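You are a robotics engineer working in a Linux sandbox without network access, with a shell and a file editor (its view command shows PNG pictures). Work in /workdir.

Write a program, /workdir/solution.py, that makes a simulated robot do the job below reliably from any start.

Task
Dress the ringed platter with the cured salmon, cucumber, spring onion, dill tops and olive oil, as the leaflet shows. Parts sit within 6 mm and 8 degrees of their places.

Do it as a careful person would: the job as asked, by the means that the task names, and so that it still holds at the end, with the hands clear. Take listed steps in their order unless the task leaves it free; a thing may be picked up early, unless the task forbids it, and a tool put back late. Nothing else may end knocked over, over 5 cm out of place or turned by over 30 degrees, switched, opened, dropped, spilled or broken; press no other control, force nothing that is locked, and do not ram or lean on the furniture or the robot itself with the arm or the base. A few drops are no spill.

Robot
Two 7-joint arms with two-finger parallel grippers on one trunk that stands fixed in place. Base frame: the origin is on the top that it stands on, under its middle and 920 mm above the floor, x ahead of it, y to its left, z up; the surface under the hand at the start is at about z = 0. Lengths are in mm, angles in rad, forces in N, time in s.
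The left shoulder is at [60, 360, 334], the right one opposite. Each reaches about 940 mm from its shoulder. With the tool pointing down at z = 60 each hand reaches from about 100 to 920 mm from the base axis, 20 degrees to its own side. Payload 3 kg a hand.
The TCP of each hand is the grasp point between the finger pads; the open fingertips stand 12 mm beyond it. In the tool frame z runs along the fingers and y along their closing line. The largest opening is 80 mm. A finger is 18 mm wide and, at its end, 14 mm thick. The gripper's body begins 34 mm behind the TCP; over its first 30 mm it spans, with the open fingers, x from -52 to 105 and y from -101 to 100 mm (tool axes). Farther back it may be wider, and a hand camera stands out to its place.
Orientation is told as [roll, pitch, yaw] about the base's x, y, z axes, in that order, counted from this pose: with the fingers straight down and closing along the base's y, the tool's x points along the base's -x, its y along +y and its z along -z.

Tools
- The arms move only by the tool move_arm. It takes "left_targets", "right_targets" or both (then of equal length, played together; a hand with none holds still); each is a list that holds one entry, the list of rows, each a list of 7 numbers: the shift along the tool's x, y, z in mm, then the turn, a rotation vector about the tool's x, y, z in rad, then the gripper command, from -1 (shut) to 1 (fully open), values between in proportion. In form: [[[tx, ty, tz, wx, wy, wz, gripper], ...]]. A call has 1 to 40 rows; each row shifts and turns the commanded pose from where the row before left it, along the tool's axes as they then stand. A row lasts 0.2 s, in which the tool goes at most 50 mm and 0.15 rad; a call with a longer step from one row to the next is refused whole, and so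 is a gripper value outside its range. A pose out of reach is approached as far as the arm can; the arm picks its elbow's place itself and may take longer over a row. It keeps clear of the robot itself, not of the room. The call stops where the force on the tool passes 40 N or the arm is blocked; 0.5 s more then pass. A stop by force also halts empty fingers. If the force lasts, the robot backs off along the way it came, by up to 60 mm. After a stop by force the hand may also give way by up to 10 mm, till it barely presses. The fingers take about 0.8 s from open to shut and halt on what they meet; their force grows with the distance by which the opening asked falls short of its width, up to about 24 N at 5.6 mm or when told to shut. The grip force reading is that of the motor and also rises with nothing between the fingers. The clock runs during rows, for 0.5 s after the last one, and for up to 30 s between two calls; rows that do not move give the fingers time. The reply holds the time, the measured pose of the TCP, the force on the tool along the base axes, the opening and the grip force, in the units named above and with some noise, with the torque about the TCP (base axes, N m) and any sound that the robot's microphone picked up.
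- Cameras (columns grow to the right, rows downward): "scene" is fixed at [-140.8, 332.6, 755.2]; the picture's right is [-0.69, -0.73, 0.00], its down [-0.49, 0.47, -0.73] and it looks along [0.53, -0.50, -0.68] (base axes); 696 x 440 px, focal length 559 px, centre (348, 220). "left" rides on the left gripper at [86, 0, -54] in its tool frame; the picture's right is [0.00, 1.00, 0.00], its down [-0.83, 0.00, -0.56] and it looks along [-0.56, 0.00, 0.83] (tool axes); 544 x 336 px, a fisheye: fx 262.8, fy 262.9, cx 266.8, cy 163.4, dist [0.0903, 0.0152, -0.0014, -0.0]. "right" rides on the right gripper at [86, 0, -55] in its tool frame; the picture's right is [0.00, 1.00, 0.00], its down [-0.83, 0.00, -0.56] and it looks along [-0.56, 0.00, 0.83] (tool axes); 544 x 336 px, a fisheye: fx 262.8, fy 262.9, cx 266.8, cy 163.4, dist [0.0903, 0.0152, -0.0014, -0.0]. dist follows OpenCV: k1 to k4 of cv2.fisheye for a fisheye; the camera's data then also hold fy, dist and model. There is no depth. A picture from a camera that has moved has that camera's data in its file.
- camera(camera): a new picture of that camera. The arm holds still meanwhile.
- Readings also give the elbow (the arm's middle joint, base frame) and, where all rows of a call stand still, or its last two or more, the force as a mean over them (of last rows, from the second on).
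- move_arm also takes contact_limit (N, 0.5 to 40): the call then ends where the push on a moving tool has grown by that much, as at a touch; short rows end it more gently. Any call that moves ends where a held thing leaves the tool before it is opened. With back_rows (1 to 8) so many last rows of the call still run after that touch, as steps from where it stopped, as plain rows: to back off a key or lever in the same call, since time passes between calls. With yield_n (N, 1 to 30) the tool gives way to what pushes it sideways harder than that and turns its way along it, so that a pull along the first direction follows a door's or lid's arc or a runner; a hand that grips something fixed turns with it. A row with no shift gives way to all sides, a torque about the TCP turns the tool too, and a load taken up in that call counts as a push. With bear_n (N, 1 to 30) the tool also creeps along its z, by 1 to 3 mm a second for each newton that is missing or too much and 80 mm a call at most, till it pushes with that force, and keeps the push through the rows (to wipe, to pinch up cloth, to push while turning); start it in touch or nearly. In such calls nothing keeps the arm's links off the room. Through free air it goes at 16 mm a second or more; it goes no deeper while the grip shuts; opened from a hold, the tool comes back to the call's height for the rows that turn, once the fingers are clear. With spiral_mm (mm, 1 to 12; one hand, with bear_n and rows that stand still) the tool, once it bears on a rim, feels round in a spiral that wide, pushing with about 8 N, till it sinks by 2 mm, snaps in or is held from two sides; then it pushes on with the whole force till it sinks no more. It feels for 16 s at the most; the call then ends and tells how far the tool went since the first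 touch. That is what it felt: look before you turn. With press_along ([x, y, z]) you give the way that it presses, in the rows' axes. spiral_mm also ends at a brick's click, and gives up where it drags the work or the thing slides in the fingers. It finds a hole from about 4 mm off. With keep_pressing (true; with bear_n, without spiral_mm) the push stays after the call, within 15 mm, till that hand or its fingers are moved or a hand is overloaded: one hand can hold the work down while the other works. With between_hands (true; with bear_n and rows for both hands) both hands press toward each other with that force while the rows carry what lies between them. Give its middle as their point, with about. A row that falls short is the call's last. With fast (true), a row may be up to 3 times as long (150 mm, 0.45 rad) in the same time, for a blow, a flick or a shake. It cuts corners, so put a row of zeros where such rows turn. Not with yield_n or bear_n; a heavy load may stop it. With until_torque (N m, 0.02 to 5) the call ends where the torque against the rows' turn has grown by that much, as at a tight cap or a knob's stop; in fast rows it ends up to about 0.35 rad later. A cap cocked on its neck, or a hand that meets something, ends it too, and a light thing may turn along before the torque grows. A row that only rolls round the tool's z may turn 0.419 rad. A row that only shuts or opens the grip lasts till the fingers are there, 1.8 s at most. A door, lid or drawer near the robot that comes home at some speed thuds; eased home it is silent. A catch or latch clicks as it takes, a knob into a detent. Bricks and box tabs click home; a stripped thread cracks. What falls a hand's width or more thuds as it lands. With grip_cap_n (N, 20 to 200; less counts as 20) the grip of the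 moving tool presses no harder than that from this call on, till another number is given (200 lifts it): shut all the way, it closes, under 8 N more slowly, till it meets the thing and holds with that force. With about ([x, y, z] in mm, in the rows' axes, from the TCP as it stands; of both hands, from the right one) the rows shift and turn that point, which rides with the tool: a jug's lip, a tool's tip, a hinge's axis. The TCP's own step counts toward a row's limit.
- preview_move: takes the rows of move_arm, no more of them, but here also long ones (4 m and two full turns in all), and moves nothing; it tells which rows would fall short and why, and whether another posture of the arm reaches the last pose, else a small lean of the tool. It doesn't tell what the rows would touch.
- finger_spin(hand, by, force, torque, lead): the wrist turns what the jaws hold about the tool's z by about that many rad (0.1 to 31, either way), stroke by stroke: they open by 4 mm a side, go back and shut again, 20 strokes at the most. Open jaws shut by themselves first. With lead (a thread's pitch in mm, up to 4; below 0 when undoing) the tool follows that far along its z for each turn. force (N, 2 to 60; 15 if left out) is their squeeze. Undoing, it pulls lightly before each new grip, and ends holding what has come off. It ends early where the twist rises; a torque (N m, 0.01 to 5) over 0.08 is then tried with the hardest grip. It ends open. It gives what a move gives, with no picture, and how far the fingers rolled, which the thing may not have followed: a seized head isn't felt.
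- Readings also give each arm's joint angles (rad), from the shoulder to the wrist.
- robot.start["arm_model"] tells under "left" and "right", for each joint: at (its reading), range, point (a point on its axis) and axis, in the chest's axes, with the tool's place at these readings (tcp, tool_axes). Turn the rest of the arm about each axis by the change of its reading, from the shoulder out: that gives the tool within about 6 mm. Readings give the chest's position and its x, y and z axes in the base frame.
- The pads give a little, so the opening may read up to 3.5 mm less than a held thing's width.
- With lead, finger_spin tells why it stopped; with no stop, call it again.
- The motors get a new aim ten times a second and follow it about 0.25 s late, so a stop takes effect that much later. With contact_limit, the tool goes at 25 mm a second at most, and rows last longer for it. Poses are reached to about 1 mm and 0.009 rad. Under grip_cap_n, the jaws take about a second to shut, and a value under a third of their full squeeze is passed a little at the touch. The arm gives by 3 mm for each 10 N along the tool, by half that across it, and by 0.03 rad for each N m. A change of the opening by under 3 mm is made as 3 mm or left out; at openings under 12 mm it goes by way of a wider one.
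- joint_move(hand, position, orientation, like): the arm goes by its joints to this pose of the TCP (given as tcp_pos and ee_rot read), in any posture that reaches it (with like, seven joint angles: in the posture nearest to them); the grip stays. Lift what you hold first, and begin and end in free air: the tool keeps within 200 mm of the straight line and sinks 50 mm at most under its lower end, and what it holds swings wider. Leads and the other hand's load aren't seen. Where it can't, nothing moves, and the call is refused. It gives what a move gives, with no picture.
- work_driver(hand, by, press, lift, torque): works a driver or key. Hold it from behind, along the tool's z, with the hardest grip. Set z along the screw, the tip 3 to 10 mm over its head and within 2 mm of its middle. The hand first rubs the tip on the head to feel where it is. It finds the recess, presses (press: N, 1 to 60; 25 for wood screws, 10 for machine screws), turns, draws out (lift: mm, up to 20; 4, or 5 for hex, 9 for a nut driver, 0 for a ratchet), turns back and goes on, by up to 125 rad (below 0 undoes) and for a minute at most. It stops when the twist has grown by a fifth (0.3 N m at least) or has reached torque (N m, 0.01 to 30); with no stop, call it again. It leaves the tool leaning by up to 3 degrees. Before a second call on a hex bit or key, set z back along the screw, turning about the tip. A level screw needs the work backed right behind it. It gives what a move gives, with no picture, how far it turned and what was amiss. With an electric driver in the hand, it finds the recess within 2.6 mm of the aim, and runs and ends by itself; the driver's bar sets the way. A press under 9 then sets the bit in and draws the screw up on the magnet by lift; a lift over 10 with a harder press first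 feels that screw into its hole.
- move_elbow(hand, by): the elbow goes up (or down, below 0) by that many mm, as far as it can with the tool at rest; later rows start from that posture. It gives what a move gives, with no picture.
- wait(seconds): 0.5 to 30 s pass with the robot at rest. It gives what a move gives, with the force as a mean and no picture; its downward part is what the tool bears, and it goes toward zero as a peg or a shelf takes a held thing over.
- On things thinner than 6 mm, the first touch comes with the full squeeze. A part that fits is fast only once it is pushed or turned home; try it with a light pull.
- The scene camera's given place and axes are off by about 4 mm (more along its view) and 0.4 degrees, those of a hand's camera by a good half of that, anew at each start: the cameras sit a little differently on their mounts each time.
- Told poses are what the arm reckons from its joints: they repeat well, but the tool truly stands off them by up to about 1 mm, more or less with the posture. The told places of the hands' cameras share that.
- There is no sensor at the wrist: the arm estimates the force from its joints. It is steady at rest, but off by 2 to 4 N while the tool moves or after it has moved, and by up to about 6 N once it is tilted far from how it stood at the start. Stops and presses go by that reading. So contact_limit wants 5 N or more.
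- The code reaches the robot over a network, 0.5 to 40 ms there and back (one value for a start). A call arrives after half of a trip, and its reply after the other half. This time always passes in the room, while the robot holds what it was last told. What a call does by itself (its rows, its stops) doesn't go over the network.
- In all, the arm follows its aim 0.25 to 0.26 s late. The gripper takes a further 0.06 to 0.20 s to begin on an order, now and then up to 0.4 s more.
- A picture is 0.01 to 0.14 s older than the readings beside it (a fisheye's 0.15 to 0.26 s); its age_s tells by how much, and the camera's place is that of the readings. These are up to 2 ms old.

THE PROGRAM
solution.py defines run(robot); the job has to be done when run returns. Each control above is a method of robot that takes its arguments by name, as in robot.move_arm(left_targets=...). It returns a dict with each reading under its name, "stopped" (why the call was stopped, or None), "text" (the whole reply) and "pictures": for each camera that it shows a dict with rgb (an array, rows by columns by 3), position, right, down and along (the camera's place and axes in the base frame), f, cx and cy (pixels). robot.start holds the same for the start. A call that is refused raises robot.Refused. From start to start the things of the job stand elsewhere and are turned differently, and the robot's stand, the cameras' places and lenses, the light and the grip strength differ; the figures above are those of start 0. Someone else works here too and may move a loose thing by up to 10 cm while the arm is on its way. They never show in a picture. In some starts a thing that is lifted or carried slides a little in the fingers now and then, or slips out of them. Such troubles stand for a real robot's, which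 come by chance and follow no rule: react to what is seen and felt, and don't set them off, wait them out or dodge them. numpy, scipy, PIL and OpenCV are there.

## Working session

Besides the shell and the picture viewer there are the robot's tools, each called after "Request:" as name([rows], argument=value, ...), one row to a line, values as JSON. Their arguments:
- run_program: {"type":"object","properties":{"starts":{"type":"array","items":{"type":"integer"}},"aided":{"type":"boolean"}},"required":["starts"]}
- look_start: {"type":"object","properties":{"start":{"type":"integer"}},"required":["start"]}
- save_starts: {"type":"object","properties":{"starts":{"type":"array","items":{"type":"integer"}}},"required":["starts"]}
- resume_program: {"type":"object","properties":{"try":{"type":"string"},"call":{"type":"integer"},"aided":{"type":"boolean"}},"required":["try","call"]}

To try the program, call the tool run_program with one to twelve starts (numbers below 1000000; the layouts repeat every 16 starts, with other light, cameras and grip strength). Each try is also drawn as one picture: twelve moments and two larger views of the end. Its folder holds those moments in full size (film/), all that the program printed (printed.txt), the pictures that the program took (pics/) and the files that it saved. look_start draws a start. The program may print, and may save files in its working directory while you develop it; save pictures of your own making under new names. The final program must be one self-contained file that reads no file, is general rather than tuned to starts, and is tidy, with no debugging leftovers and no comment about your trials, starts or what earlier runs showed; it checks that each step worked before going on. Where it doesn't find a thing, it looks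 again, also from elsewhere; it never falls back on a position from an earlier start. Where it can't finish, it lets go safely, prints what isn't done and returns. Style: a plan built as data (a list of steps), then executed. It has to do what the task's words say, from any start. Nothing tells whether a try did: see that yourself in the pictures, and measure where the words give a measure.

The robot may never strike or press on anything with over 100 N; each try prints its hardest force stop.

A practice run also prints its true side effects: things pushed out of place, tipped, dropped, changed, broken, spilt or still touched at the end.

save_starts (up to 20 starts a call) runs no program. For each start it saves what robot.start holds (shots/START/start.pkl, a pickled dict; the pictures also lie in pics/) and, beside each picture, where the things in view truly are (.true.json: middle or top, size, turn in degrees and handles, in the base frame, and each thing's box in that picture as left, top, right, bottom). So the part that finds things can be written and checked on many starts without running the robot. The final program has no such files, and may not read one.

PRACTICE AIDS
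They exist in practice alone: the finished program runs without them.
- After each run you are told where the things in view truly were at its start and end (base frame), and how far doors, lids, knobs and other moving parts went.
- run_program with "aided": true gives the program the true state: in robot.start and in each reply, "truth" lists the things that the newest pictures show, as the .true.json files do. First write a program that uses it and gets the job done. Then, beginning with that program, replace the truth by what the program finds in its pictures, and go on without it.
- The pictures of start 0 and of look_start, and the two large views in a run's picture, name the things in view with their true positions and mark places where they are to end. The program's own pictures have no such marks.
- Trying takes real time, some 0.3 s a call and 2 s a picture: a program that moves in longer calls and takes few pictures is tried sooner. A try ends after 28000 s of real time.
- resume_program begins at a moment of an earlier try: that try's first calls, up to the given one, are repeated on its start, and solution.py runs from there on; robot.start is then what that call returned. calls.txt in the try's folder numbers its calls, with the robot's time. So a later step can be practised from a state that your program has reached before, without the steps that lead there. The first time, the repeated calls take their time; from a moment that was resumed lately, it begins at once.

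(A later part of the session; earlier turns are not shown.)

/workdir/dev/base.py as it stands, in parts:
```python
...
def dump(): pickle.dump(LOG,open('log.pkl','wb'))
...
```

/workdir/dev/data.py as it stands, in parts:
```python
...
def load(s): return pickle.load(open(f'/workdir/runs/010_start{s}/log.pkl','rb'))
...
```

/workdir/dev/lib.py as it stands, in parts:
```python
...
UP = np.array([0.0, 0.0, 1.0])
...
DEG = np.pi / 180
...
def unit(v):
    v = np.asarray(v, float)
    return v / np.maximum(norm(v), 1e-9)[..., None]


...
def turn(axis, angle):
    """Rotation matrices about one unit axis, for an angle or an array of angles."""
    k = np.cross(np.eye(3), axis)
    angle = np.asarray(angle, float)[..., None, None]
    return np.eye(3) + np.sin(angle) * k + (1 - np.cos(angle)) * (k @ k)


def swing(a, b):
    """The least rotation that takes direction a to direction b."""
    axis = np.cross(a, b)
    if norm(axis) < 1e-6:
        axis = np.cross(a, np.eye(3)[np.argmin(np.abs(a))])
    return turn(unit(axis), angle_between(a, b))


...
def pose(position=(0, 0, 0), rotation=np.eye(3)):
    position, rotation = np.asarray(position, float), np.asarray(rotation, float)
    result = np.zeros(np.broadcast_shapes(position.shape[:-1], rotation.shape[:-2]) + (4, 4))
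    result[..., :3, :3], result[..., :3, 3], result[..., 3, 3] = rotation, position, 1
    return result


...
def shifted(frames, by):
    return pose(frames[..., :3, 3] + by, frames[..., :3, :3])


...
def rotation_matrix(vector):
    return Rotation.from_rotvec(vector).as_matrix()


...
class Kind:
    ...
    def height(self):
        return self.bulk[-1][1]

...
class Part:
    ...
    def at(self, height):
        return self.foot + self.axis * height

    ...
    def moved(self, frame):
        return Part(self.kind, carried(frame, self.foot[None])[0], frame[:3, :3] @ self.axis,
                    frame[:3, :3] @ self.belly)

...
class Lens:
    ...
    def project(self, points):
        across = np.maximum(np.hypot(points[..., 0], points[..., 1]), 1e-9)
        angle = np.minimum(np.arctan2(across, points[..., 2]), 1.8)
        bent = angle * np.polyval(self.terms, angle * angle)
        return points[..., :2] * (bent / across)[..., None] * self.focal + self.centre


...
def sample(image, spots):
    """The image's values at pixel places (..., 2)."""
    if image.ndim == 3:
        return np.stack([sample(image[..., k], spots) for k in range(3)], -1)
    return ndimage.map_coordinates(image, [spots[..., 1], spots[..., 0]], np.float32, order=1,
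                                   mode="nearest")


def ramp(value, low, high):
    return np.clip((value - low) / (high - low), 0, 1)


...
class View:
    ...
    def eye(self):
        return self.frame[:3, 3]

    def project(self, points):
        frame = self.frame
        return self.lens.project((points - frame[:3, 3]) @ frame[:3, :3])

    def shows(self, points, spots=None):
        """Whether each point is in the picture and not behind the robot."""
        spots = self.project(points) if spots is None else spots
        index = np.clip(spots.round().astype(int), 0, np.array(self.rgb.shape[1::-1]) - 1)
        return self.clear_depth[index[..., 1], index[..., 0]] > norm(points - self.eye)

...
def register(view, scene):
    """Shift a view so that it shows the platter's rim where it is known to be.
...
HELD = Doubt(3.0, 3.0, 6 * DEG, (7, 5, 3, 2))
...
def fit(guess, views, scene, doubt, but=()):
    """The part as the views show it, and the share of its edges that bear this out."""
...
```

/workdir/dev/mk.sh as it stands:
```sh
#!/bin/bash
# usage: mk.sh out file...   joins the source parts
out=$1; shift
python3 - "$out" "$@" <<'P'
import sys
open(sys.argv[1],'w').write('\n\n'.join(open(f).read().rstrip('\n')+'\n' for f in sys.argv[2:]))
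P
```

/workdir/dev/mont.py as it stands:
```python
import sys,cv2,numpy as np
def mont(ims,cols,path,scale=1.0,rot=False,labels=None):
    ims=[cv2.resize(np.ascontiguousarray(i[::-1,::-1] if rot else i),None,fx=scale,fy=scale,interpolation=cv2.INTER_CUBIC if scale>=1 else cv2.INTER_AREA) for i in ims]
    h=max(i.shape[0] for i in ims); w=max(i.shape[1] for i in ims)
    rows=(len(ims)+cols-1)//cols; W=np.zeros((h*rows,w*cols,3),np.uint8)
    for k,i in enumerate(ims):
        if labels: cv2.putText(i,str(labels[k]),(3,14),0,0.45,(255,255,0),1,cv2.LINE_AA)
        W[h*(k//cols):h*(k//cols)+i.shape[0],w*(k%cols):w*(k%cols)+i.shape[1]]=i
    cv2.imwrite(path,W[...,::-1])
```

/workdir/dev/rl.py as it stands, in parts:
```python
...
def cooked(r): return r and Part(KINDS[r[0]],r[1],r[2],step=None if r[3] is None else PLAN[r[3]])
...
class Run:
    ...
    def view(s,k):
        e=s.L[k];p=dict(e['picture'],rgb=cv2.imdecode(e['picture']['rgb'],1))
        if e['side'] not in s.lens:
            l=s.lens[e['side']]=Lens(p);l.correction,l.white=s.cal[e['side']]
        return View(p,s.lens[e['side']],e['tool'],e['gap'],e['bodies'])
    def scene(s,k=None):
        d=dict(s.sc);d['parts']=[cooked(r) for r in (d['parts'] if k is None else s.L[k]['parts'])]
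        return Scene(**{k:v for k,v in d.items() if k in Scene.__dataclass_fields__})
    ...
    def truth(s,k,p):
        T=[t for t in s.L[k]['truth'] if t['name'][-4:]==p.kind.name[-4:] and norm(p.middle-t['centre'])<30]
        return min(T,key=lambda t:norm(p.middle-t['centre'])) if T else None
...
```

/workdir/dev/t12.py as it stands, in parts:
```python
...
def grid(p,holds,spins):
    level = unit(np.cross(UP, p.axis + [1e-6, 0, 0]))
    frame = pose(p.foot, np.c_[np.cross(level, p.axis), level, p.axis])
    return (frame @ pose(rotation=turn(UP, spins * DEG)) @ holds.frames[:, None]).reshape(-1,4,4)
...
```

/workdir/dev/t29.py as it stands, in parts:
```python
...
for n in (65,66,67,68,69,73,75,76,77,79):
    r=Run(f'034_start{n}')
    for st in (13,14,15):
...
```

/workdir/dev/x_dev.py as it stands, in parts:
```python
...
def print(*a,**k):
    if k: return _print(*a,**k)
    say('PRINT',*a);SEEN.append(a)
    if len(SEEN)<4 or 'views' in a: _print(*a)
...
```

View /workdir/v/a.png

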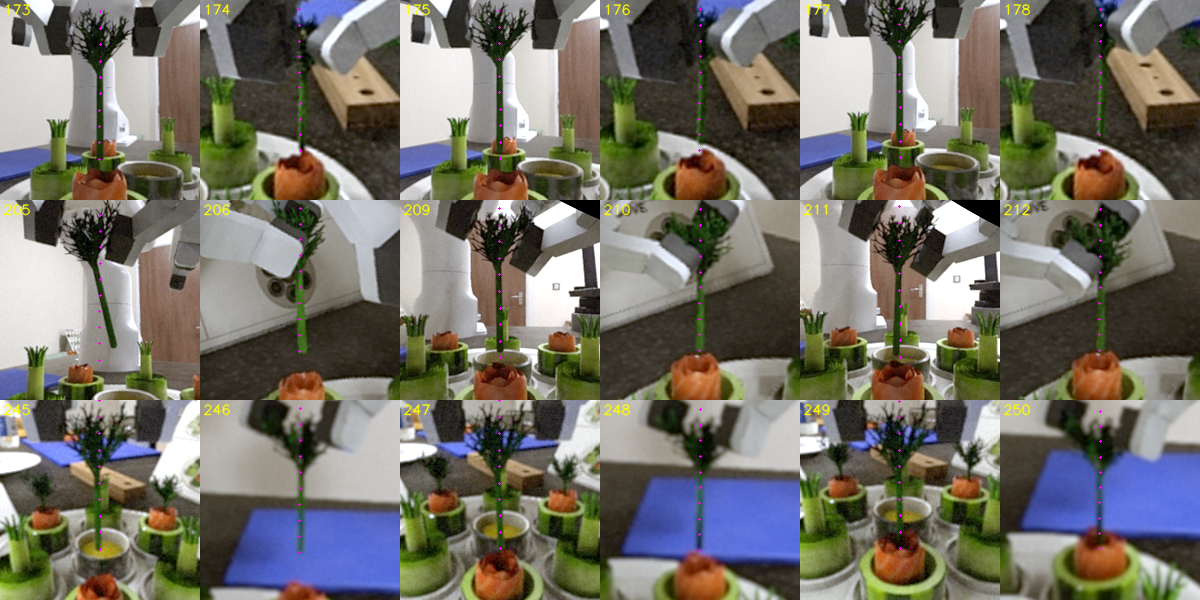

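```bash
cd /workdir/dev; export OMP_NUM_THREADS=1; cat >> src/52_fit.py <<'E'


STEM_LENGTH = 38
STEM_HEIGHTS, STEM_OFFSETS = np.arange(-14, STEM_LENGTH + 15), np.arange(-30, 30.1, 0.25)


def stem_line(part, view, scene):
    """The straight dark green streak near the stem of a dill top.

    Returns the normal of the plane in which the view shows it, and how clear it is at each height.
    """
    side = unit(np.cross(part.axis, view.eye - part.foot))
    points = part.at(STEM_HEIGHTS[:, None, None]) + STEM_OFFSETS[:, None] * side
    r, g, b = np.moveaxis(sample(view.rgb, view.project(points)) / view.lens.white, -1, 0)
    level = np.sqrt(r + b + 0.02) - 0.5 * np.sqrt(g + 0.01)
    rise = ndimage.gaussian_filter(level, (0.7, 2.5), order=(0, 1), mode="nearest")
    ridge = np.sqrt(np.maximum(-np.roll(rise, 7, 1), 0) * np.maximum(np.roll(rise, -7, 1), 0))
    ridge = ridge / (ridge + 0.006) * view.shows(points)

    def along(foot, neck, heights):
        offsets = foot[..., None] + (neck - foot)[..., None] * heights / STEM_LENGTH
        index = np.broadcast_arrays(heights - STEM_HEIGHTS[0], 4 * (offsets - STEM_OFFSETS[0]))
        return ndimage.map_coordinates(ridge, index, order=1)

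    feet, necks = (grid.ravel() for grid in np.mgrid[-28:28:0.25, -14:14:0.25])
    score = along(feet, necks, np.arange(1, STEM_LENGTH - 2, 1.5)).mean(-1)
    best = (score - 0.003 * np.abs(feet) - 0.01 * np.abs(necks - 0.35 * feet)).argmax()
    foot, neck = part.foot + feet[best] * side, part.at(STEM_LENGTH) + necks[best] * side
    return (unit(np.cross(foot - view.eye, neck - view.eye)),
            along(feet[best], necks[best], STEM_HEIGHTS))


def trace_stem(part, views, scene):
    """A dill top as the views show its stem, and how clearly the poorest of them does."""
    for _ in range(2):
        normals, streaks = (np.array(column) for column in
                            zip(*(stem_line(part, view, scene) for view in views)))
        bare = ndimage.uniform_filter1d(streaks, STEM_LENGTH + 1, axis=1, mode="constant")
        slides = STEM_HEIGHTS - STEM_LENGTH // 2
        best = (bare.sum(0) - 0.006 * np.abs(slides)).argmax()
        ends = np.array([part.foot, part.at(STEM_LENGTH)])
        trust = 10 * ramp(bare[:, best, None], 0.1, 0.35)
        misses = trust * [(view.eye - ends) @ normal for view, normal in zip(views, normals)]
        slopes = trust * (normals - np.outer(normals @ part.axis, part.axis))
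        foot, neck = ends + np.linalg.solve(slopes.T @ slopes + np.eye(3), slopes.T @ misses).T
        axis = unit(neck - foot)
        part = Part(part.kind, neck + (slides[best] - STEM_LENGTH) * axis, axis,
                    swing(part.axis, axis) @ part.belly)
    part.streaks = streaks
    return part, bare[:, best].min()
E
./mk.sh lib.py src/*.py; cat > t30.py <<'E'
import sys,os
from rl import *
if not os.path.exists('/tmp/held.pkl'):
  D=[]
  for n in (65,66,67,68,69,73,75,76,77,79):
    r=Run(f'034_start{n}')
    for k,e in enumerate(r.L):
        a=e['arms'][e['side']]
        if e['tag'][-2] in('insert','line_up') and e['step']>=13 and a['load']:
            sc=r.scene(k);V=[r.view(k),r.view(k+1)];err=[register(v,sc) for v in V]
            g=cooked(a['load']).moved(shifted(a['tool'],np.zeros(3) if err[0] is None else err[0]));old,ag=fit(g,V,sc,HELD)
            td=r.truth(k+1,old) or r.truth(k,old)
            for v in V: v.masks={}
            if td: D.append((n,k,e['tag'][-2][0],V,replace(sc,bare=None),g,old,ag,td))
  pickle.dump(D,open('/tmp/held.pkl','wb'))
D=pickle.load(open('/tmp/held.pkl','rb'));R=[];S=[];rng=np.random.default_rng(0)
for n,k,tag,V,sc,g,old,ag,td in D:
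    new,c=trace_stem(g,V,sc);stem=td['centre']-turn(UP,(td['yaw']-60)*DEG)@[2.9,0,0]
    p=g.at(58);g2=g.moved(pose(p+rng.normal(size=3)*[1.5,1.5,3],rotation_matrix(rng.normal(size=3)*8*DEG))@pose(-p));n2,_=trace_stem(g2,V,sc)
    row=np.r_[old.middle-stem,old.tilt/DEG-td['tilt'],new.middle-stem,new.tilt/DEG-td['tilt'],n2.foot-new.foot,c];R.append(row)
    if tag=='l': S.append([np.interp(STEM_HEIGHTS,STEM_HEIGHTS+row[6],s) for s in new.streaks])
    if np.abs(row[4:11]).max()>2.2 or c<.3: print(n,k,tag,f'a{ag:.2f} T{td["tilt"]}',row[:4],row[4:8],row[8:11],'%.2f'%c)
R=np.array(R);np.set_printoptions(precision=2);print(len(R),np.median(R,0),1.48*np.median(np.abs(R-np.median(R,0)),0),R[:,-1].min(),sep='\n')
print((np.mean(S,0)[:,np.r_[10:19,44:62]]*100).round().astype(int))
E
time PYTHONPATH=.:$PYTHONPATH python3 t30.py | sed -E 's/ +/ /g; s/\[ /[/g'
```

```text
65 171 l a0.84 T3 [1.2 0.2 1.7 0.3] [1.9 0. 4. -0.4] [0.2 0.2 0. ] 0.57
65 173 l a0.80 T0 [0.7 -0.6 0.5 0.6] [0.9 -0.4 4.8 6.6] [-0.1 0.1 -0.3] 0.50
65 175 i a0.75 T0 [0.9 0. -0.2 1.8] [3.2 -1.3 6.9 0.2] [0.3 0. 0.8] 0.43
65 186 l a0.62 T3 [-0.5 1.5 1.5 -0.8] [-0.8 1.5 3.4 -1.3] [-0. 0.1 0.4] 0.79
65 188 l a0.73 T0 [-0.9 2.4 1.2 0.4] [-1.8 2.4 4.7 0.6] [0.3 -0.1 0.4] 0.76
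65 190 i a0.87 T0 [-0.7 0.3 0.2 1.9] [0.7 0.3 1.1 6.3] [-0.1 0.1 0.4] 0.67
65 201 l a0.80 T1 [-0.9 -0.2 1.1 0.6] [0. -0.7 0.9 1.1] [0. 0.6 -0.2] 0.17
65 203 l a0.63 T0 [-0.3 -0.2 -0.1 0.3] [0.5 -0.8 1.1 0.5] [-0.5 -0.3 -0.3] 0.11
65 205 i a0.85 T1 [-0.4 1.2 -0.2 -0.1] [0.5 0.5 3.8 -0.6] [5.4 -4.7 -0.4] 0.05
66 215 l a0.78 T1 [1.1 0.4 0.4 1.8] [0.4 0.5 1.1 -0.7] [2.1 1.4 3. ] 0.23
66 217 l a0.69 T1 [1.3 0.5 1.4 -0.2] [-3.5 -4.1 6. 3.9] [-0.4 -0.1 -0.6] 0.25
66 219 i a0.55 T1 [0.9 0.6 0.8 -0.3] [1.2 0.5 2.8 0.2] [0.1 0.1 -0.8] 0.28
66 234 i a0.73 T0 [-2.4 0.8 0.2 0.5] [-0.5 1.2 3.1 2.9] [0.1 -0. 0.5] 0.62
66 247 l a0.31 T2 [0.1 -2. 0.7 -1. ] [0.1 0.1 5. 0.7] [-0.1 0.8 -3.7] 0.77
66 249 i a0.33 T2 [0.4 -0.9 1.4 -0.9] [0.5 -0.6 4.4 -1.2] [0.2 0.2 0.9] 0.77
67 177 l a0.62 T1 [-1.7 -0.3 -11.1 -0.5] [0.2 1.3 -8.7 5.1] [0.1 -0. 0.2] 0.66
67 179 i a0.73 T1 [-0.1 0.5 -11.3 1.8] [1.7 1.9 0.7 2.6] [-0.3 -0.7 0. ] 0.71
67 207 l a0.94 T1 [-0.5 -0.2 0.7 -0.3] [-2. -0.2 0.3 0.1] [-0.2 0.1 4.5] 0.52
67 209 i a0.88 T0 [-0.1 -0.3 0.2 0.3] [-2.6 -1.2 4.1 3.2] [1.2 -1. 0.9] 0.60
68 183 i a0.67 T1 [-0.8 -0. -0.2 0.7] [-0.5 0.4 3.8 0.6] [0.7 -0.2 -1.4] 0.55
68 200 l a0.67 T4 [-2. 1.1 0.8 -3. ] [0.2 1.6 2.6 1.8] [0.4 -0.2 0.3] 0.75
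68 202 i a0.76 T3 [-0.8 1.1 0.5 -0.8] [-0.7 1. 4.6 -1.5] [0.1 0.1 -0.1] 0.70
69 193 l a0.80 T2 [0.7 0.3 1. -0. ] [1.8 -0.1 6. 0.3] [-0.3 -0. -0.7] 0.61
69 195 l a0.72 T1 [0.5 0.3 -1.5 -0.2] [2.4 -0.5 3.6 0.9] [-1. 0.9 -2.7] 0.45
69 197 i a0.74 T0 [-0.2 0.7 -1.8 1.7] [2. -0.6 4.2 0.4] [-0.9 0.2 -1. ] 0.52
69 210 l a0.70 T3 [-0.7 1.1 1. -2. ] [-0.6 1.2 0.1 -2.1] [-0.1 -0. 2.2] 0.67
69 212 i a0.84 T2 [-0.4 0.6 1.7 0.1] [-0.6 0.6 4.7 -1.2] [-0.3 0. -0.8] 0.75
69 225 l a0.75 T1 [-0. -0.5 0.8 1.2] [-0.6 -0.1 0.5 0.2] [-0.2 0. -2.7] 0.47
69 227 i a0.58 T1 [-1. -0.3 1.4 -0.2] [-0.1 -0.4 5.4 1.1] [-0.1 0. -0. ] 0.28
73 203 l a0.65 T26 [2. 0.8 -3.6 -12.6] [2.2 -2.3 2.6 -0.9] [-0.2 2.4 -8. ] 0.65
73 207 l a0.85 T2 [4.2 -0.2 -1.3 -1.3] [4.6 -0.4 2.7 -0.5] [0. 0.2 0.8] 0.77
73 209 l a0.74 T2 [4.1 -0.6 0.4 2.7] [5. -0.2 0. -0.4] [0.2 -0.1 1.4] 0.61
73 211 l a0.73 T4 [4.2 -0.4 1. -2.5] [5.3 -0.7 0.5 -0.4] [0.7 -0.5 -1.8] 0.62
73 213 i a0.71 T3 [3.8 -0.8 1. -1.9] [6.4 -1.3 4. -0.7] [0.4 -0.1 -0.7] 0.54
73 228 i a0.82 T0 [-0.7 0.6 0.6 0.7] [-0.5 0.5 2.6 0.7] [-0.2 0.1 0.8] 0.74
73 241 l a0.71 T5 [-0.9 0.5 -1.1 -2. ] [1.1 0.5 2.3 0.5] [-0.1 -0.3 0.2] 0.80
73 245 i a0.76 T1 [0.7 0.4 0.3 1.3] [0.1 0.6 5.2 1.4] [-0.8 -0. 0.4] 0.67
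75 181 l a0.88 T5 [0.1 1.1 0.9 -0.5] [5.9 3.3 2. 3.8] [0. -0. -0.4] 0.29
75 185 i a0.73 T1 [0.6 0.2 0.3 0.5] [3.3 1.1 6.3 -0.7] [-0.2 -0.3 -0.3] 0.75
75 204 l a0.74 T3 [0.9 1. 1.2 -1.2] [1.4 0.9 1. -0.8] [0.4 -0.1 -2.3] 0.69
75 206 i a0.84 T2 [0.7 0.4 0.9 -0.2] [0.5 0.5 3.9 -1.2] [1. -2.1 -2.6] 0.77
75 221 l a0.93 T10 [0.1 -0. 1.1 -0.3] [-0. 0. 2.3 -0.9] [-0.2 -0. 1.8] 0.76
75 223 l a0.94 T2 [0.2 0.2 0.5 -1.4] [-0.4 0.4 6.7 -1.4] [0.1 -0. -0.7] 0.70
75 225 i a0.90 T2 [-0.4 0.6 0.3 -1.5] [-0.6 0.7 5.3 -0.4] [-0.7 0.5 -0.9] 0.72
76 181 l a0.78 T1 [0.2 0.1 0.6 -0.2] [-0. 0.3 2.5 -0.9] [0.1 0.4 -0.4] 0.81
76 199 l a0.63 T2 [0.3 0.3 1.1 -0.5] [-0.5 0.5 1.3 -0.4] [-0.5 0.1 2.3] 0.80
76 201 l a0.74 T0 [0.7 0.1 0.9 0.2] [0.6 0.3 3.6 0.6] [-0. -0.1 0.9] 0.81
76 203 i a0.75 T0 [0.2 -0.1 0.6 1.8] [-0.1 -0.3 4.6 1.3] [-0.2 0. -0.3] 0.77
76 214 l a0.80 T2 [0.8 0.8 1.9 0.2] [2.6 1.1 -0. 2.2] [-0.6 0.4 -0. ] 0.52
76 218 i a0.64 T0 [0.3 1.1 1.3 0.5] [1.3 1.2 5.2 0.2] [0.3 -0.1 -0.5] 0.37
77 176 l a0.87 T2 [2.4 -0.2 0.3 1.4] [3.6 -0.2 0.6 -0.5] [1.2 0.3 1.5] 0.60
77 178 l a0.77 T2 [1.6 -0.2 1.7 0.6] [3.2 -1. 11. 0.5] [1.5 -0.8 0.5] 0.21
77 180 i a0.62 T1 [1.5 0.3 1. 0.5] [3.7 -1.1 5. 0.8] [-0.4 0.1 0.5] 0.27
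77 193 l a0.89 T2 [0.6 1.7 1.2 -0.9] [2.2 1.6 0.8 -1.8] [-0.1 -0.2 2.5] 0.51
77 195 i a0.81 T1 [1.3 1.2 0.9 -0.9] [2.9 1. 0.8 -1. ] [0.5 0.1 4.2] 0.63
79 195 l a0.84 T1 [0.2 -0.3 -0. -0.5] [0.4 -0.1 4. 0.5] [0.6 -0.1 -0.3] 0.76
79 197 i a0.83 T1 [-0.2 0.2 -0.1 -0.4] [0. 0.4 4.9 0.5] [-0.7 0.5 0.9] 0.67
79 210 l a0.82 T1 [-2.9 -2.2 -1.3 4.6] [-0.3 0.3 -0.3 -0.8] [-0.3 0.1 -0. ] 0.21
79 214 i a0.84 T1 [-1.5 -0.3 0.4 0.2] [-0.3 1. 2.3 0.3] [1.1 0.8 1.8] 0.14
79 231 l a0.94 T1 [0.8 0.4 0.7 -0.3] [-0.7 0.3 0.5 -0.1] [-0.6 0.1 4.7] 0.53
79 233 i a0.93 T0 [0.7 0.2 1.7 0.8] [3.2 0.4 2.7 1.9] [0.3 0. -0.7] 0.47
92
[-0.09 0.22 0.56 -0.02 0.31 0.37 1.7 0.03 -0.01 0.03 -0.01 0.63]
[1.13 0.61 0.72 0.85 1.27 0.88 2.11 1.15 0.34 0.23 0.97 0.18]
0.04804973676800728
[[11 10 17 37 61 74 80 82 84 91 91 91 91 90 90 90 89 90 90 90 89 86 72 45 36 35 35]
 [11 11 16 25 36 47 54 57 61 56 56 55 52 51 50 49 45 39 35 35 32 28 21 15 9 7 3]]
real	0m28.209s
user	0m27.198s
sys	0m0.856s
```

```bash
cd /workdir/dev; wc -l src/*.py x_dev.py x_dill.py; cat src/00_head.py src/10_geom.py
```

```text
    24 src/00_head.py
   103 src/10_geom.py
   150 src/20_chain.py
   200 src/30_scene.py
   139 src/40_view.py
   171 src/50_counter.py
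   196 src/52_fit.py
   253 src/54_detect.py
   352 src/60_arm.py
   269 src/70_grasp.py
   188 src/80_lookout.py
   308 src/85_cook.py
    87 x_dev.py
    39 x_dill.py
  2479 total
"""Dress the ringed platter as its leaflet shows.

The hand cameras map the counter and measure each part; a model of the arms and of the counter
chooses the hand, the grasp and the way. Lengths are in mm, angles in rad, poses are 4 x 4
matrices in the base frame.
"""
from collections import namedtuple
from contextlib import suppress
from dataclasses import dataclass, field, replace

import cv2
import numpy as np
from scipy import ndimage
from scipy.optimize import least_squares
from scipy.sparse.csgraph import dijkstra
from scipy.spatial.transform import Rotation

UP = np.array([0.0, 0.0, 1.0])
DOWNWARD = np.diag([-1.0, 1.0, -1.0])
DEG = np.pi / 180


class Setback(Exception):
    """A step did not work out; it may be tried again from a fresh look."""
# ---------------------------------------------------------------- geometry


def norm(v):
    return np.linalg.norm(v, axis=-1)


def unit(v):
    v = np.asarray(v, float)
    return v / np.maximum(norm(v), 1e-9)[..., None]


def angle_between(a, b):
    return np.arccos(np.clip(np.sum(unit(a) * unit(b), axis=-1), -1, 1))


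def heading(angle):
    angle = np.asarray(angle, float)
    return np.stack([np.cos(angle), np.sin(angle), np.zeros_like(angle)], -1)


def circle(radius, height, count):
    return radius * heading(np.arange(count) * 2 * np.pi / count) + height * UP


def turn(axis, angle):
    """Rotation matrices about one unit axis, for an angle or an array of angles."""
    k = np.cross(np.eye(3), axis)
    angle = np.asarray(angle, float)[..., None, None]
    return np.eye(3) + np.sin(angle) * k + (1 - np.cos(angle)) * (k @ k)


def swing(a, b):
    """The least rotation that takes direction a to direction b."""
    axis = np.cross(a, b)
    if norm(axis) < 1e-6:
        axis = np.cross(a, np.eye(3)[np.argmin(np.abs(a))])
    return turn(unit(axis), angle_between(a, b))


def attitude(yaw, lean):
    """The tool's axes: pointing down, then leaning so that its camera rises, then turned."""
    return turn(UP, yaw) @ DOWNWARD @ turn(np.eye(3)[1], lean)


def pose(position=(0, 0, 0), rotation=np.eye(3)):
    position, rotation = np.asarray(position, float), np.asarray(rotation, float)
    result = np.zeros(np.broadcast_shapes(position.shape[:-1], rotation.shape[:-2]) + (4, 4))
    result[..., :3, :3], result[..., :3, 3], result[..., 3, 3] = rotation, position, 1
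    return result


def inverse(frames):
    back = np.swapaxes(frames[..., :3, :3], -1, -2)
    return pose(-(back @ frames[..., :3, 3:])[..., 0], back)


def shifted(frames, by):
    return pose(frames[..., :3, 3] + by, frames[..., :3, :3])


def carried(frames, points):
    """Points (n, 3), given in a frame or in each of many, as points of the base frame."""
    return points @ np.swapaxes(frames[..., :3, :3], -1, -2) + frames[..., None, :3, 3]


def rotation_vector(matrix):
    return Rotation.from_matrix(matrix).as_rotvec()


def rotation_matrix(vector):
    return Rotation.from_rotvec(vector).as_matrix()


def batches(values, size):
    return [values[k:k + size] for k in range(0, len(values), size)]


def beads(capsules):
    """Balls (x, y, z, radius) that fill capsules given as (from, to, radius)."""
    rows = []
    for a, b, radius in capsules:
        count = 2 + int(norm(np.subtract(b, a)) / max(0.7 * radius, 4))
        rows += [(*point, radius) for point in np.linspace(a, b, count)]
    return np.array(rows)


def prism_distance(sideways, upward):
    """Signed distance from a prism, from the signed distances across it and along it."""
    outside = np.hypot(np.maximum(sideways, 0), np.maximum(upward, 0))
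    return outside + np.minimum(np.maximum(sideways, upward), 0)


def rectangle_distance(points, sides):
    return prism_distance(np.abs(points[..., 0]) - sides[0] / 2,
                          np.abs(points[..., 1]) - sides[1] / 2)


def ball_gap(a, radii_a, b, radii_b):
    """The least gap between two sets of balls; a holds one set for each posture."""
    square = (a * a).sum(-1)[..., None] + (b * b).sum(-1)[..., None, :]
    square = square - 2 * a @ np.swapaxes(b, -1, -2)
    return ((np.sqrt(np.maximum(square, 0)) - radii_b).min(-1) - radii_a).min(-1)
```

```bash
cd /workdir/dev; cat src/85_cook.py
```

```text
# ---------------------------------------------------------------- dressing the platter

# A part of this kind goes on that ring (None: the middle one), into that part, at that height.
Step = namedtuple("Step", "kind ring into level")
CUP_RINGS, CURL_RINGS = (0, 2, 4), (1, 3, 5)
CUP_FLOOR = PLATTER_FLOOR + 9.0
PLAN = [
    Step(OIL, None, None, PLATTER_FLOOR),
    *(Step(CUP, ring, None, PLATTER_FLOOR) for ring in CUP_RINGS),
    *(Step(CURL, ring, None, PLATTER_FLOOR) for ring in CURL_RINGS),
    *(Step(SALMON, ring, CUP, CUP_FLOOR) for ring in CUP_RINGS),
    *(Step(ONION, ring, CURL, PLATTER_FLOOR) for ring in CURL_RINGS),
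    *(Step(DILL, ring, SALMON, CUP_FLOOR) for ring in CUP_RINGS),
]
ATTEMPTS = 9
HOVER = 7.0   # how far above its receiver a part waits to be lined up
PLACE_TOLERANCE, TILT_TOLERANCE = 6.0, 8 * DEG
# A dill top falls askew in its roll unless it is set against the hole's wall on its heavy side.
# The roll is set off the other way, so that the dill comes to stand near the middle.
DILL_OFFSET, SALMON_OFFSET = 4.0, 2.2


def describe(step):
    ring = "the middle ring" if step.ring is None else f"ring {step.ring + 1}"
    return f"the {step.kind.name} on {ring}"


class Cook:
    """Carries out the steps of a plan."""

    def __init__(self, robot, plan):
        self.scene = Scene()
        self.arms = right, left = [Arm(robot, side, self.scene) for side in ("right", "left")]
        right.other, left.other = left, right
        self.lookout = Lookout(self.arms, self.scene)
        self.attempts = dict.fromkeys(plan, 0)
        self.misfit = None  # a part that has just been seen to sit badly in its place

    def carry_out(self):
        self.lookout.survey()
        while due := self.due_steps():
            self.attempt(due[0])
            if not self.due_steps():
                self.lookout.look_over_platter()

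    def due_steps(self):
        return [step for step, attempts in self.attempts.items()
                if attempts < ATTEMPTS and not self.is_done(step)
                and (step.into is None or self.receiver(step))]

    def is_done(self, step):
        return any(part.step == step for part in self.scene.parts)

    def receiver(self, step):
        return next((part for part in self.scene.parts
                     if part.step and part.step[:2] == (step.into, step.ring)), None)

    def place(self, step):
        """Where the leaflet wants the foot of the step's part."""
        offset = 0 if step.ring is None else RING_CIRCLE * heading(step.ring * np.pi / 3)
        return carried(self.scene.platter, (offset + step.level * UP)[None])[0]

    def seat(self, step):
        """Where the foot has to go to enter its receiver."""
        receiver = self.receiver(step)
        if receiver is None:
            return Seat(self.place(step), RING_TOP - step.level)
        top = receiver.at(receiver.kind.height)
        foot = np.r_[top[:2], step.level]
        inward = unit(self.place(step) - foot - self.scene.platter[:3, 0])
        return Seat(foot, top[2] - step.level, inward if step.kind is DILL else None)

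    def fulfils(self, part, step):
        off = part.middle - self.place(step) - part.kind.height / 2 * UP
        return norm(off[:2]) < PLACE_TOLERANCE - 1 and off[2] < 3 and part.tilt < TILT_TOLERANCE

    def attempt(self, step):
        self.attempts[step] += 1
        if any(arm.load and arm.load.kind is not step.kind for arm in self.arms):
            self.empty_hands()
        try:
            holder = next((arm for arm in self.arms if arm.load), None) or self.fetch(step)
            if holder:
                self.deliver(holder, step)
        except Setback as setback:
            print(f"{describe(step)}: {setback}")
            self.notice_losses()
            if self.attempts[step] % 3 == 0:
                self.empty_hands()

    def fetch(self, step):
        """Get a part for the step into a hand that can seat it, and return that arm.

        Returns None if a part turns out to sit in the step's place already.
        """
        seat = self.seat(step)
        near = seat.foot
        for _ in range(4):
            part, self.misfit = self.misfit, None
            if part is None or part.kind is not step.kind:
                part = self.lookout.find(step.kind, near)
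            if self.fulfils(part, step):
                part.step = step
                return None
            part.failures += 1
            part.belly = unit(part.axis * part.axis[2] - UP)
            grasp = plan_grasp(self.arms, part, seat)
            self.take(part, grasp)
            if grasp.goal is seat:
                return grasp.arm
            near = self.put_down(grasp.arm, grasp.goal).middle
        raise Setback("it does not come to lie handy")

    def take(self, part, grasp):
        arm, scene, name = grasp.arm, self.scene, part.kind.name
        arm.take_the_floor()
        arm.travel(grasp.approach.posture)
        view, top = arm.look(), arm.tool
        seen, agreement = fit(part, [view], scene, LEVEL, [part])
        shift = (seen.middle - part.middle) * (agreement > FAIR_AGREEMENT)
        if part.kind.slender:  # one view tells its place only across the line of sight
            across = unit(np.cross(part.axis, view.eye - part.middle) * [1, 1, 0])
            shift = across * (shift @ across)
        if is_gone(part, [view], scene) or norm(shift) > 5:
            raise Setback(f"the {name} is not where it was")
        target = shifted(grasp.approach.tool, shift)
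        try:
            arm.set_gap(grasp.holds.opening)
            arm.move(shifted(target, unit(grasp.approach.way) * (part.kind.radius + 15)))
            if arm.move(target) > 2:
                raise Setback(f"the fingers met something on their way to the {name}")
            arm.squeeze(grasp.holds)
        except Setback:
            arm.shunned.append(target)
            arm.move(top)
            raise
        arm.load = centred(part.moved(inverse(shifted(arm.tool, -shift))))
        arm.opening = grasp.holds.opening
        scene.parts.remove(part)
        arm.move(top)
        arm.check_grip()

    def bring(self, arm, goal):
        """Carry the load to the free point above the goal."""
        delivery = find_delivery(arm, arm.q, arm.load, arm.opening, goal)
        if delivery is None:
            raise Setback(f"the {arm.side} hand cannot set its part down as it holds it")
        arm.take_the_floor()
        arm.travel(delivery.posture)
        arm.check_grip()
        return delivery

    def let_go(self, arm, way):
        """Open the fingers, draw back, and enter the part in the scene."""
        part, arm.load = arm.load.moved(arm.tool), None
        self.scene.parts.append(part)
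        arm.set_gap(arm.opening)
        arm.move(shifted(arm.tool, way))
        arm.set_gap(80)
        return part

    def put_down(self, arm, goal):
        delivery = self.bring(arm, goal)
        arm.move(delivery.tool)
        return self.let_go(arm, delivery.way)

    def deliver(self, arm, step):
        """Seat the load, with the other hand's camera watching, and check the result."""
        seat = self.seat(step)
        delivery = self.bring(arm, seat)
        watchers = self.post_watcher(arm, delivery, seat.foot + (seat.depth + 10) * UP)
        try:
            self.insert(arm, step, delivery.tool, watchers)
        except Setback:
            arm.move(shifted(delivery.tool, delivery.way))
            raise
        self.verify(self.let_go(arm, delivery.way), step, watchers)

    def post_watcher(self, arm, delivery, point):
        """Aim the other hand's camera at the point, from its own side. Returns who can see it."""
        watcher, watchers = arm.other, [arm]
        side = unit((watcher.chain.shoulder - point) * [1, 1, 0])
        across = arm.tool[:3, 1] * np.sign(arm.tool[:3, 1] @ side)
        near_by = (watcher.tool[:3, 3] - point) * [1, 1, 0]
        arm.claimed = arm.chain.follow(arm.q[None], -delivery.way, 2)[0][0]
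        for distance, slant, toward in ((240, 60, side + 0.7 * across), (280, 45, side),
                                        (380, 50, near_by)):
            with suppress(Setback):
                watcher.go_to_see(point, distance, slant * DEG, (), [toward])
                watchers.append(watcher)
                break
        arm.claimed = []
        return watchers

    def insert(self, arm, step, planned, watchers):
        """Line the load up just above its receiver, and lower it in."""
        height = (self.seat(step).depth + HOVER) * UP
        for _ in range(4):
            target = self.line_up(arm, step, planned, watchers)
            change = inverse(planned) @ target
            if (norm(change[:3, 3]) > 15 or norm(rotation_vector(change[:3, :3])) > 14 * DEG
                    or not arm.fits_at(target)):
                raise Setback("it has shifted in the fingers")
            correction = norm((shifted(target, height) - arm.tool)[:3, 3])
            arm.move(shifted(target, height))
            if correction < 2.5:
                break
        if step.kind.slender:
            foot = arm.load.foot
            arm.move(shifted(target, height - 2 * HOVER * UP))
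            self.measure_load(arm, self.lookout.platter_views(watchers))
            if norm(arm.load.foot - foot) > 5:
                raise Setback("it has missed the hole")
        short = arm.move(target)
        arm.check_grip()
        if short > 2.5:
            raise Setback(f"it stopped {short:.0f} mm above its seat")
        if step.kind is SALMON:
            aside = self.place(step) + SALMON_OFFSET * self.scene.platter[:3, 0]
            arm.move(shifted(target, aside - self.seat(step).foot))
        elif step.kind is DILL:
            aside = DILL_OFFSET * arm.load.moved(target).belly
            arm.move(shifted(target, aside))
            arm.move(shifted(target, aside - 2 * UP))

    def line_up(self, arm, step, planned, watchers):
        """Measure the load and its receiver; return the tool pose near `planned` that seats it."""
        arm.check_grip()
        views = self.lookout.platter_views(watchers)
        held, receiver = self.measure_load(arm, views), self.receiver(step)
        with_load = replace(self.scene, parts=self.scene.parts + [held])
        if receiver and is_gone(receiver, views, with_load):
            receiver.step = None
            raise Setback(f"the {receiver.kind.name} is not where it was")
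        foot = self.seat(step).foot + 0.7 * UP
        rotation = swing(planned[:3, :3] @ arm.load.axis, UP) @ planned[:3, :3]
        return pose(foot - rotation @ arm.load.foot - arm.error, rotation)

    def measure_load(self, arm, views):
        """Bring up to date how the part sits in the fingers; it may have slid or swung there."""
        tool = shifted(arm.tool, arm.error)
        guess = arm.load.moved(tool)
        precise = guess.kind.slender and len(views) > 1
        held, agreement = fit(guess, views, self.scene, HELD if precise else SLID)
        if agreement < 0.3 or not precise and norm(held.middle - guess.middle) < 2.5:
            held = guess
        if agreement < (0.6 if precise else 0.3) and guess.kind is not OIL:
            swings = pose(rotation=turn(np.eye(3)[1], np.arange(-60, 61, 15) * DEG))
            swung, better = max((fit(arm.load.moved(frame), views, self.scene, ROUGH)
                                 for frame in tool @ swings), key=lambda found: found[1])
            if better > max(agreement + 0.2, 0.6):
                held = swung
        arm.load = held.moved(inverse(tool))
        return held

    def verify(self, part, step, watchers):
        """Count the step as done if the part is seen to sit in its place."""
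        views = self.lookout.platter_views(watchers)
        if not (measure_seated(part, views, self.scene) and self.fulfils(part, step)):
            views = self.lookout.views_round(part.middle)
            seen = measure_seated(part, views, self.scene)
            if not (seen and self.fulfils(part, step)):
                if step.into:
                    measure_seated(self.receiver(step), views, self.scene)
                self.misfit = part if seen else None
                raise Setback("it does not sit in its place")
        part.step = step

    def notice_losses(self):
        """Look for any part that has left the fingers, and for the platter if it has moved."""
        if self.lookout.platter_lost:
            self.lookout.find_platter_again()
        for arm in self.arms:
            if arm.load and not arm.has_grip():
                fallen, arm.load = arm.load.moved(arm.tool), None
                arm.set_gap(80)
                with suppress(Setback):
                    self.lookout.search_round(fallen.middle)

    def empty_hands(self):
        """Set down what the hands hold: on a free spot, or else right where they are."""
        for arm in self.arms:
            for standing in (True, False):
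                if arm.load and not (standing and arm.load.kind.slender):
                    with suppress(Setback):
                        self.put_down(arm, Stopover(free_spots(arm, arm.load), standing))
            if arm.load:
                way = arm.headroom() * UP
                arm.move(shifted(arm.tool, -way))
                self.let_go(arm, way)

    def step_back(self):
        self.empty_hands()
        for arm in self.arms:
            with suppress(Setback):
                arm.take_the_floor()


def run(robot):
    cook = Cook(robot, PLAN)
    try:
        cook.carry_out()
    except Setback as setback:
        print(f"Stopping: {setback}")
    cook.step_back()
    for step in PLAN:
        if not cook.is_done(step):
            print(f"Not done: {describe(step)}")
```

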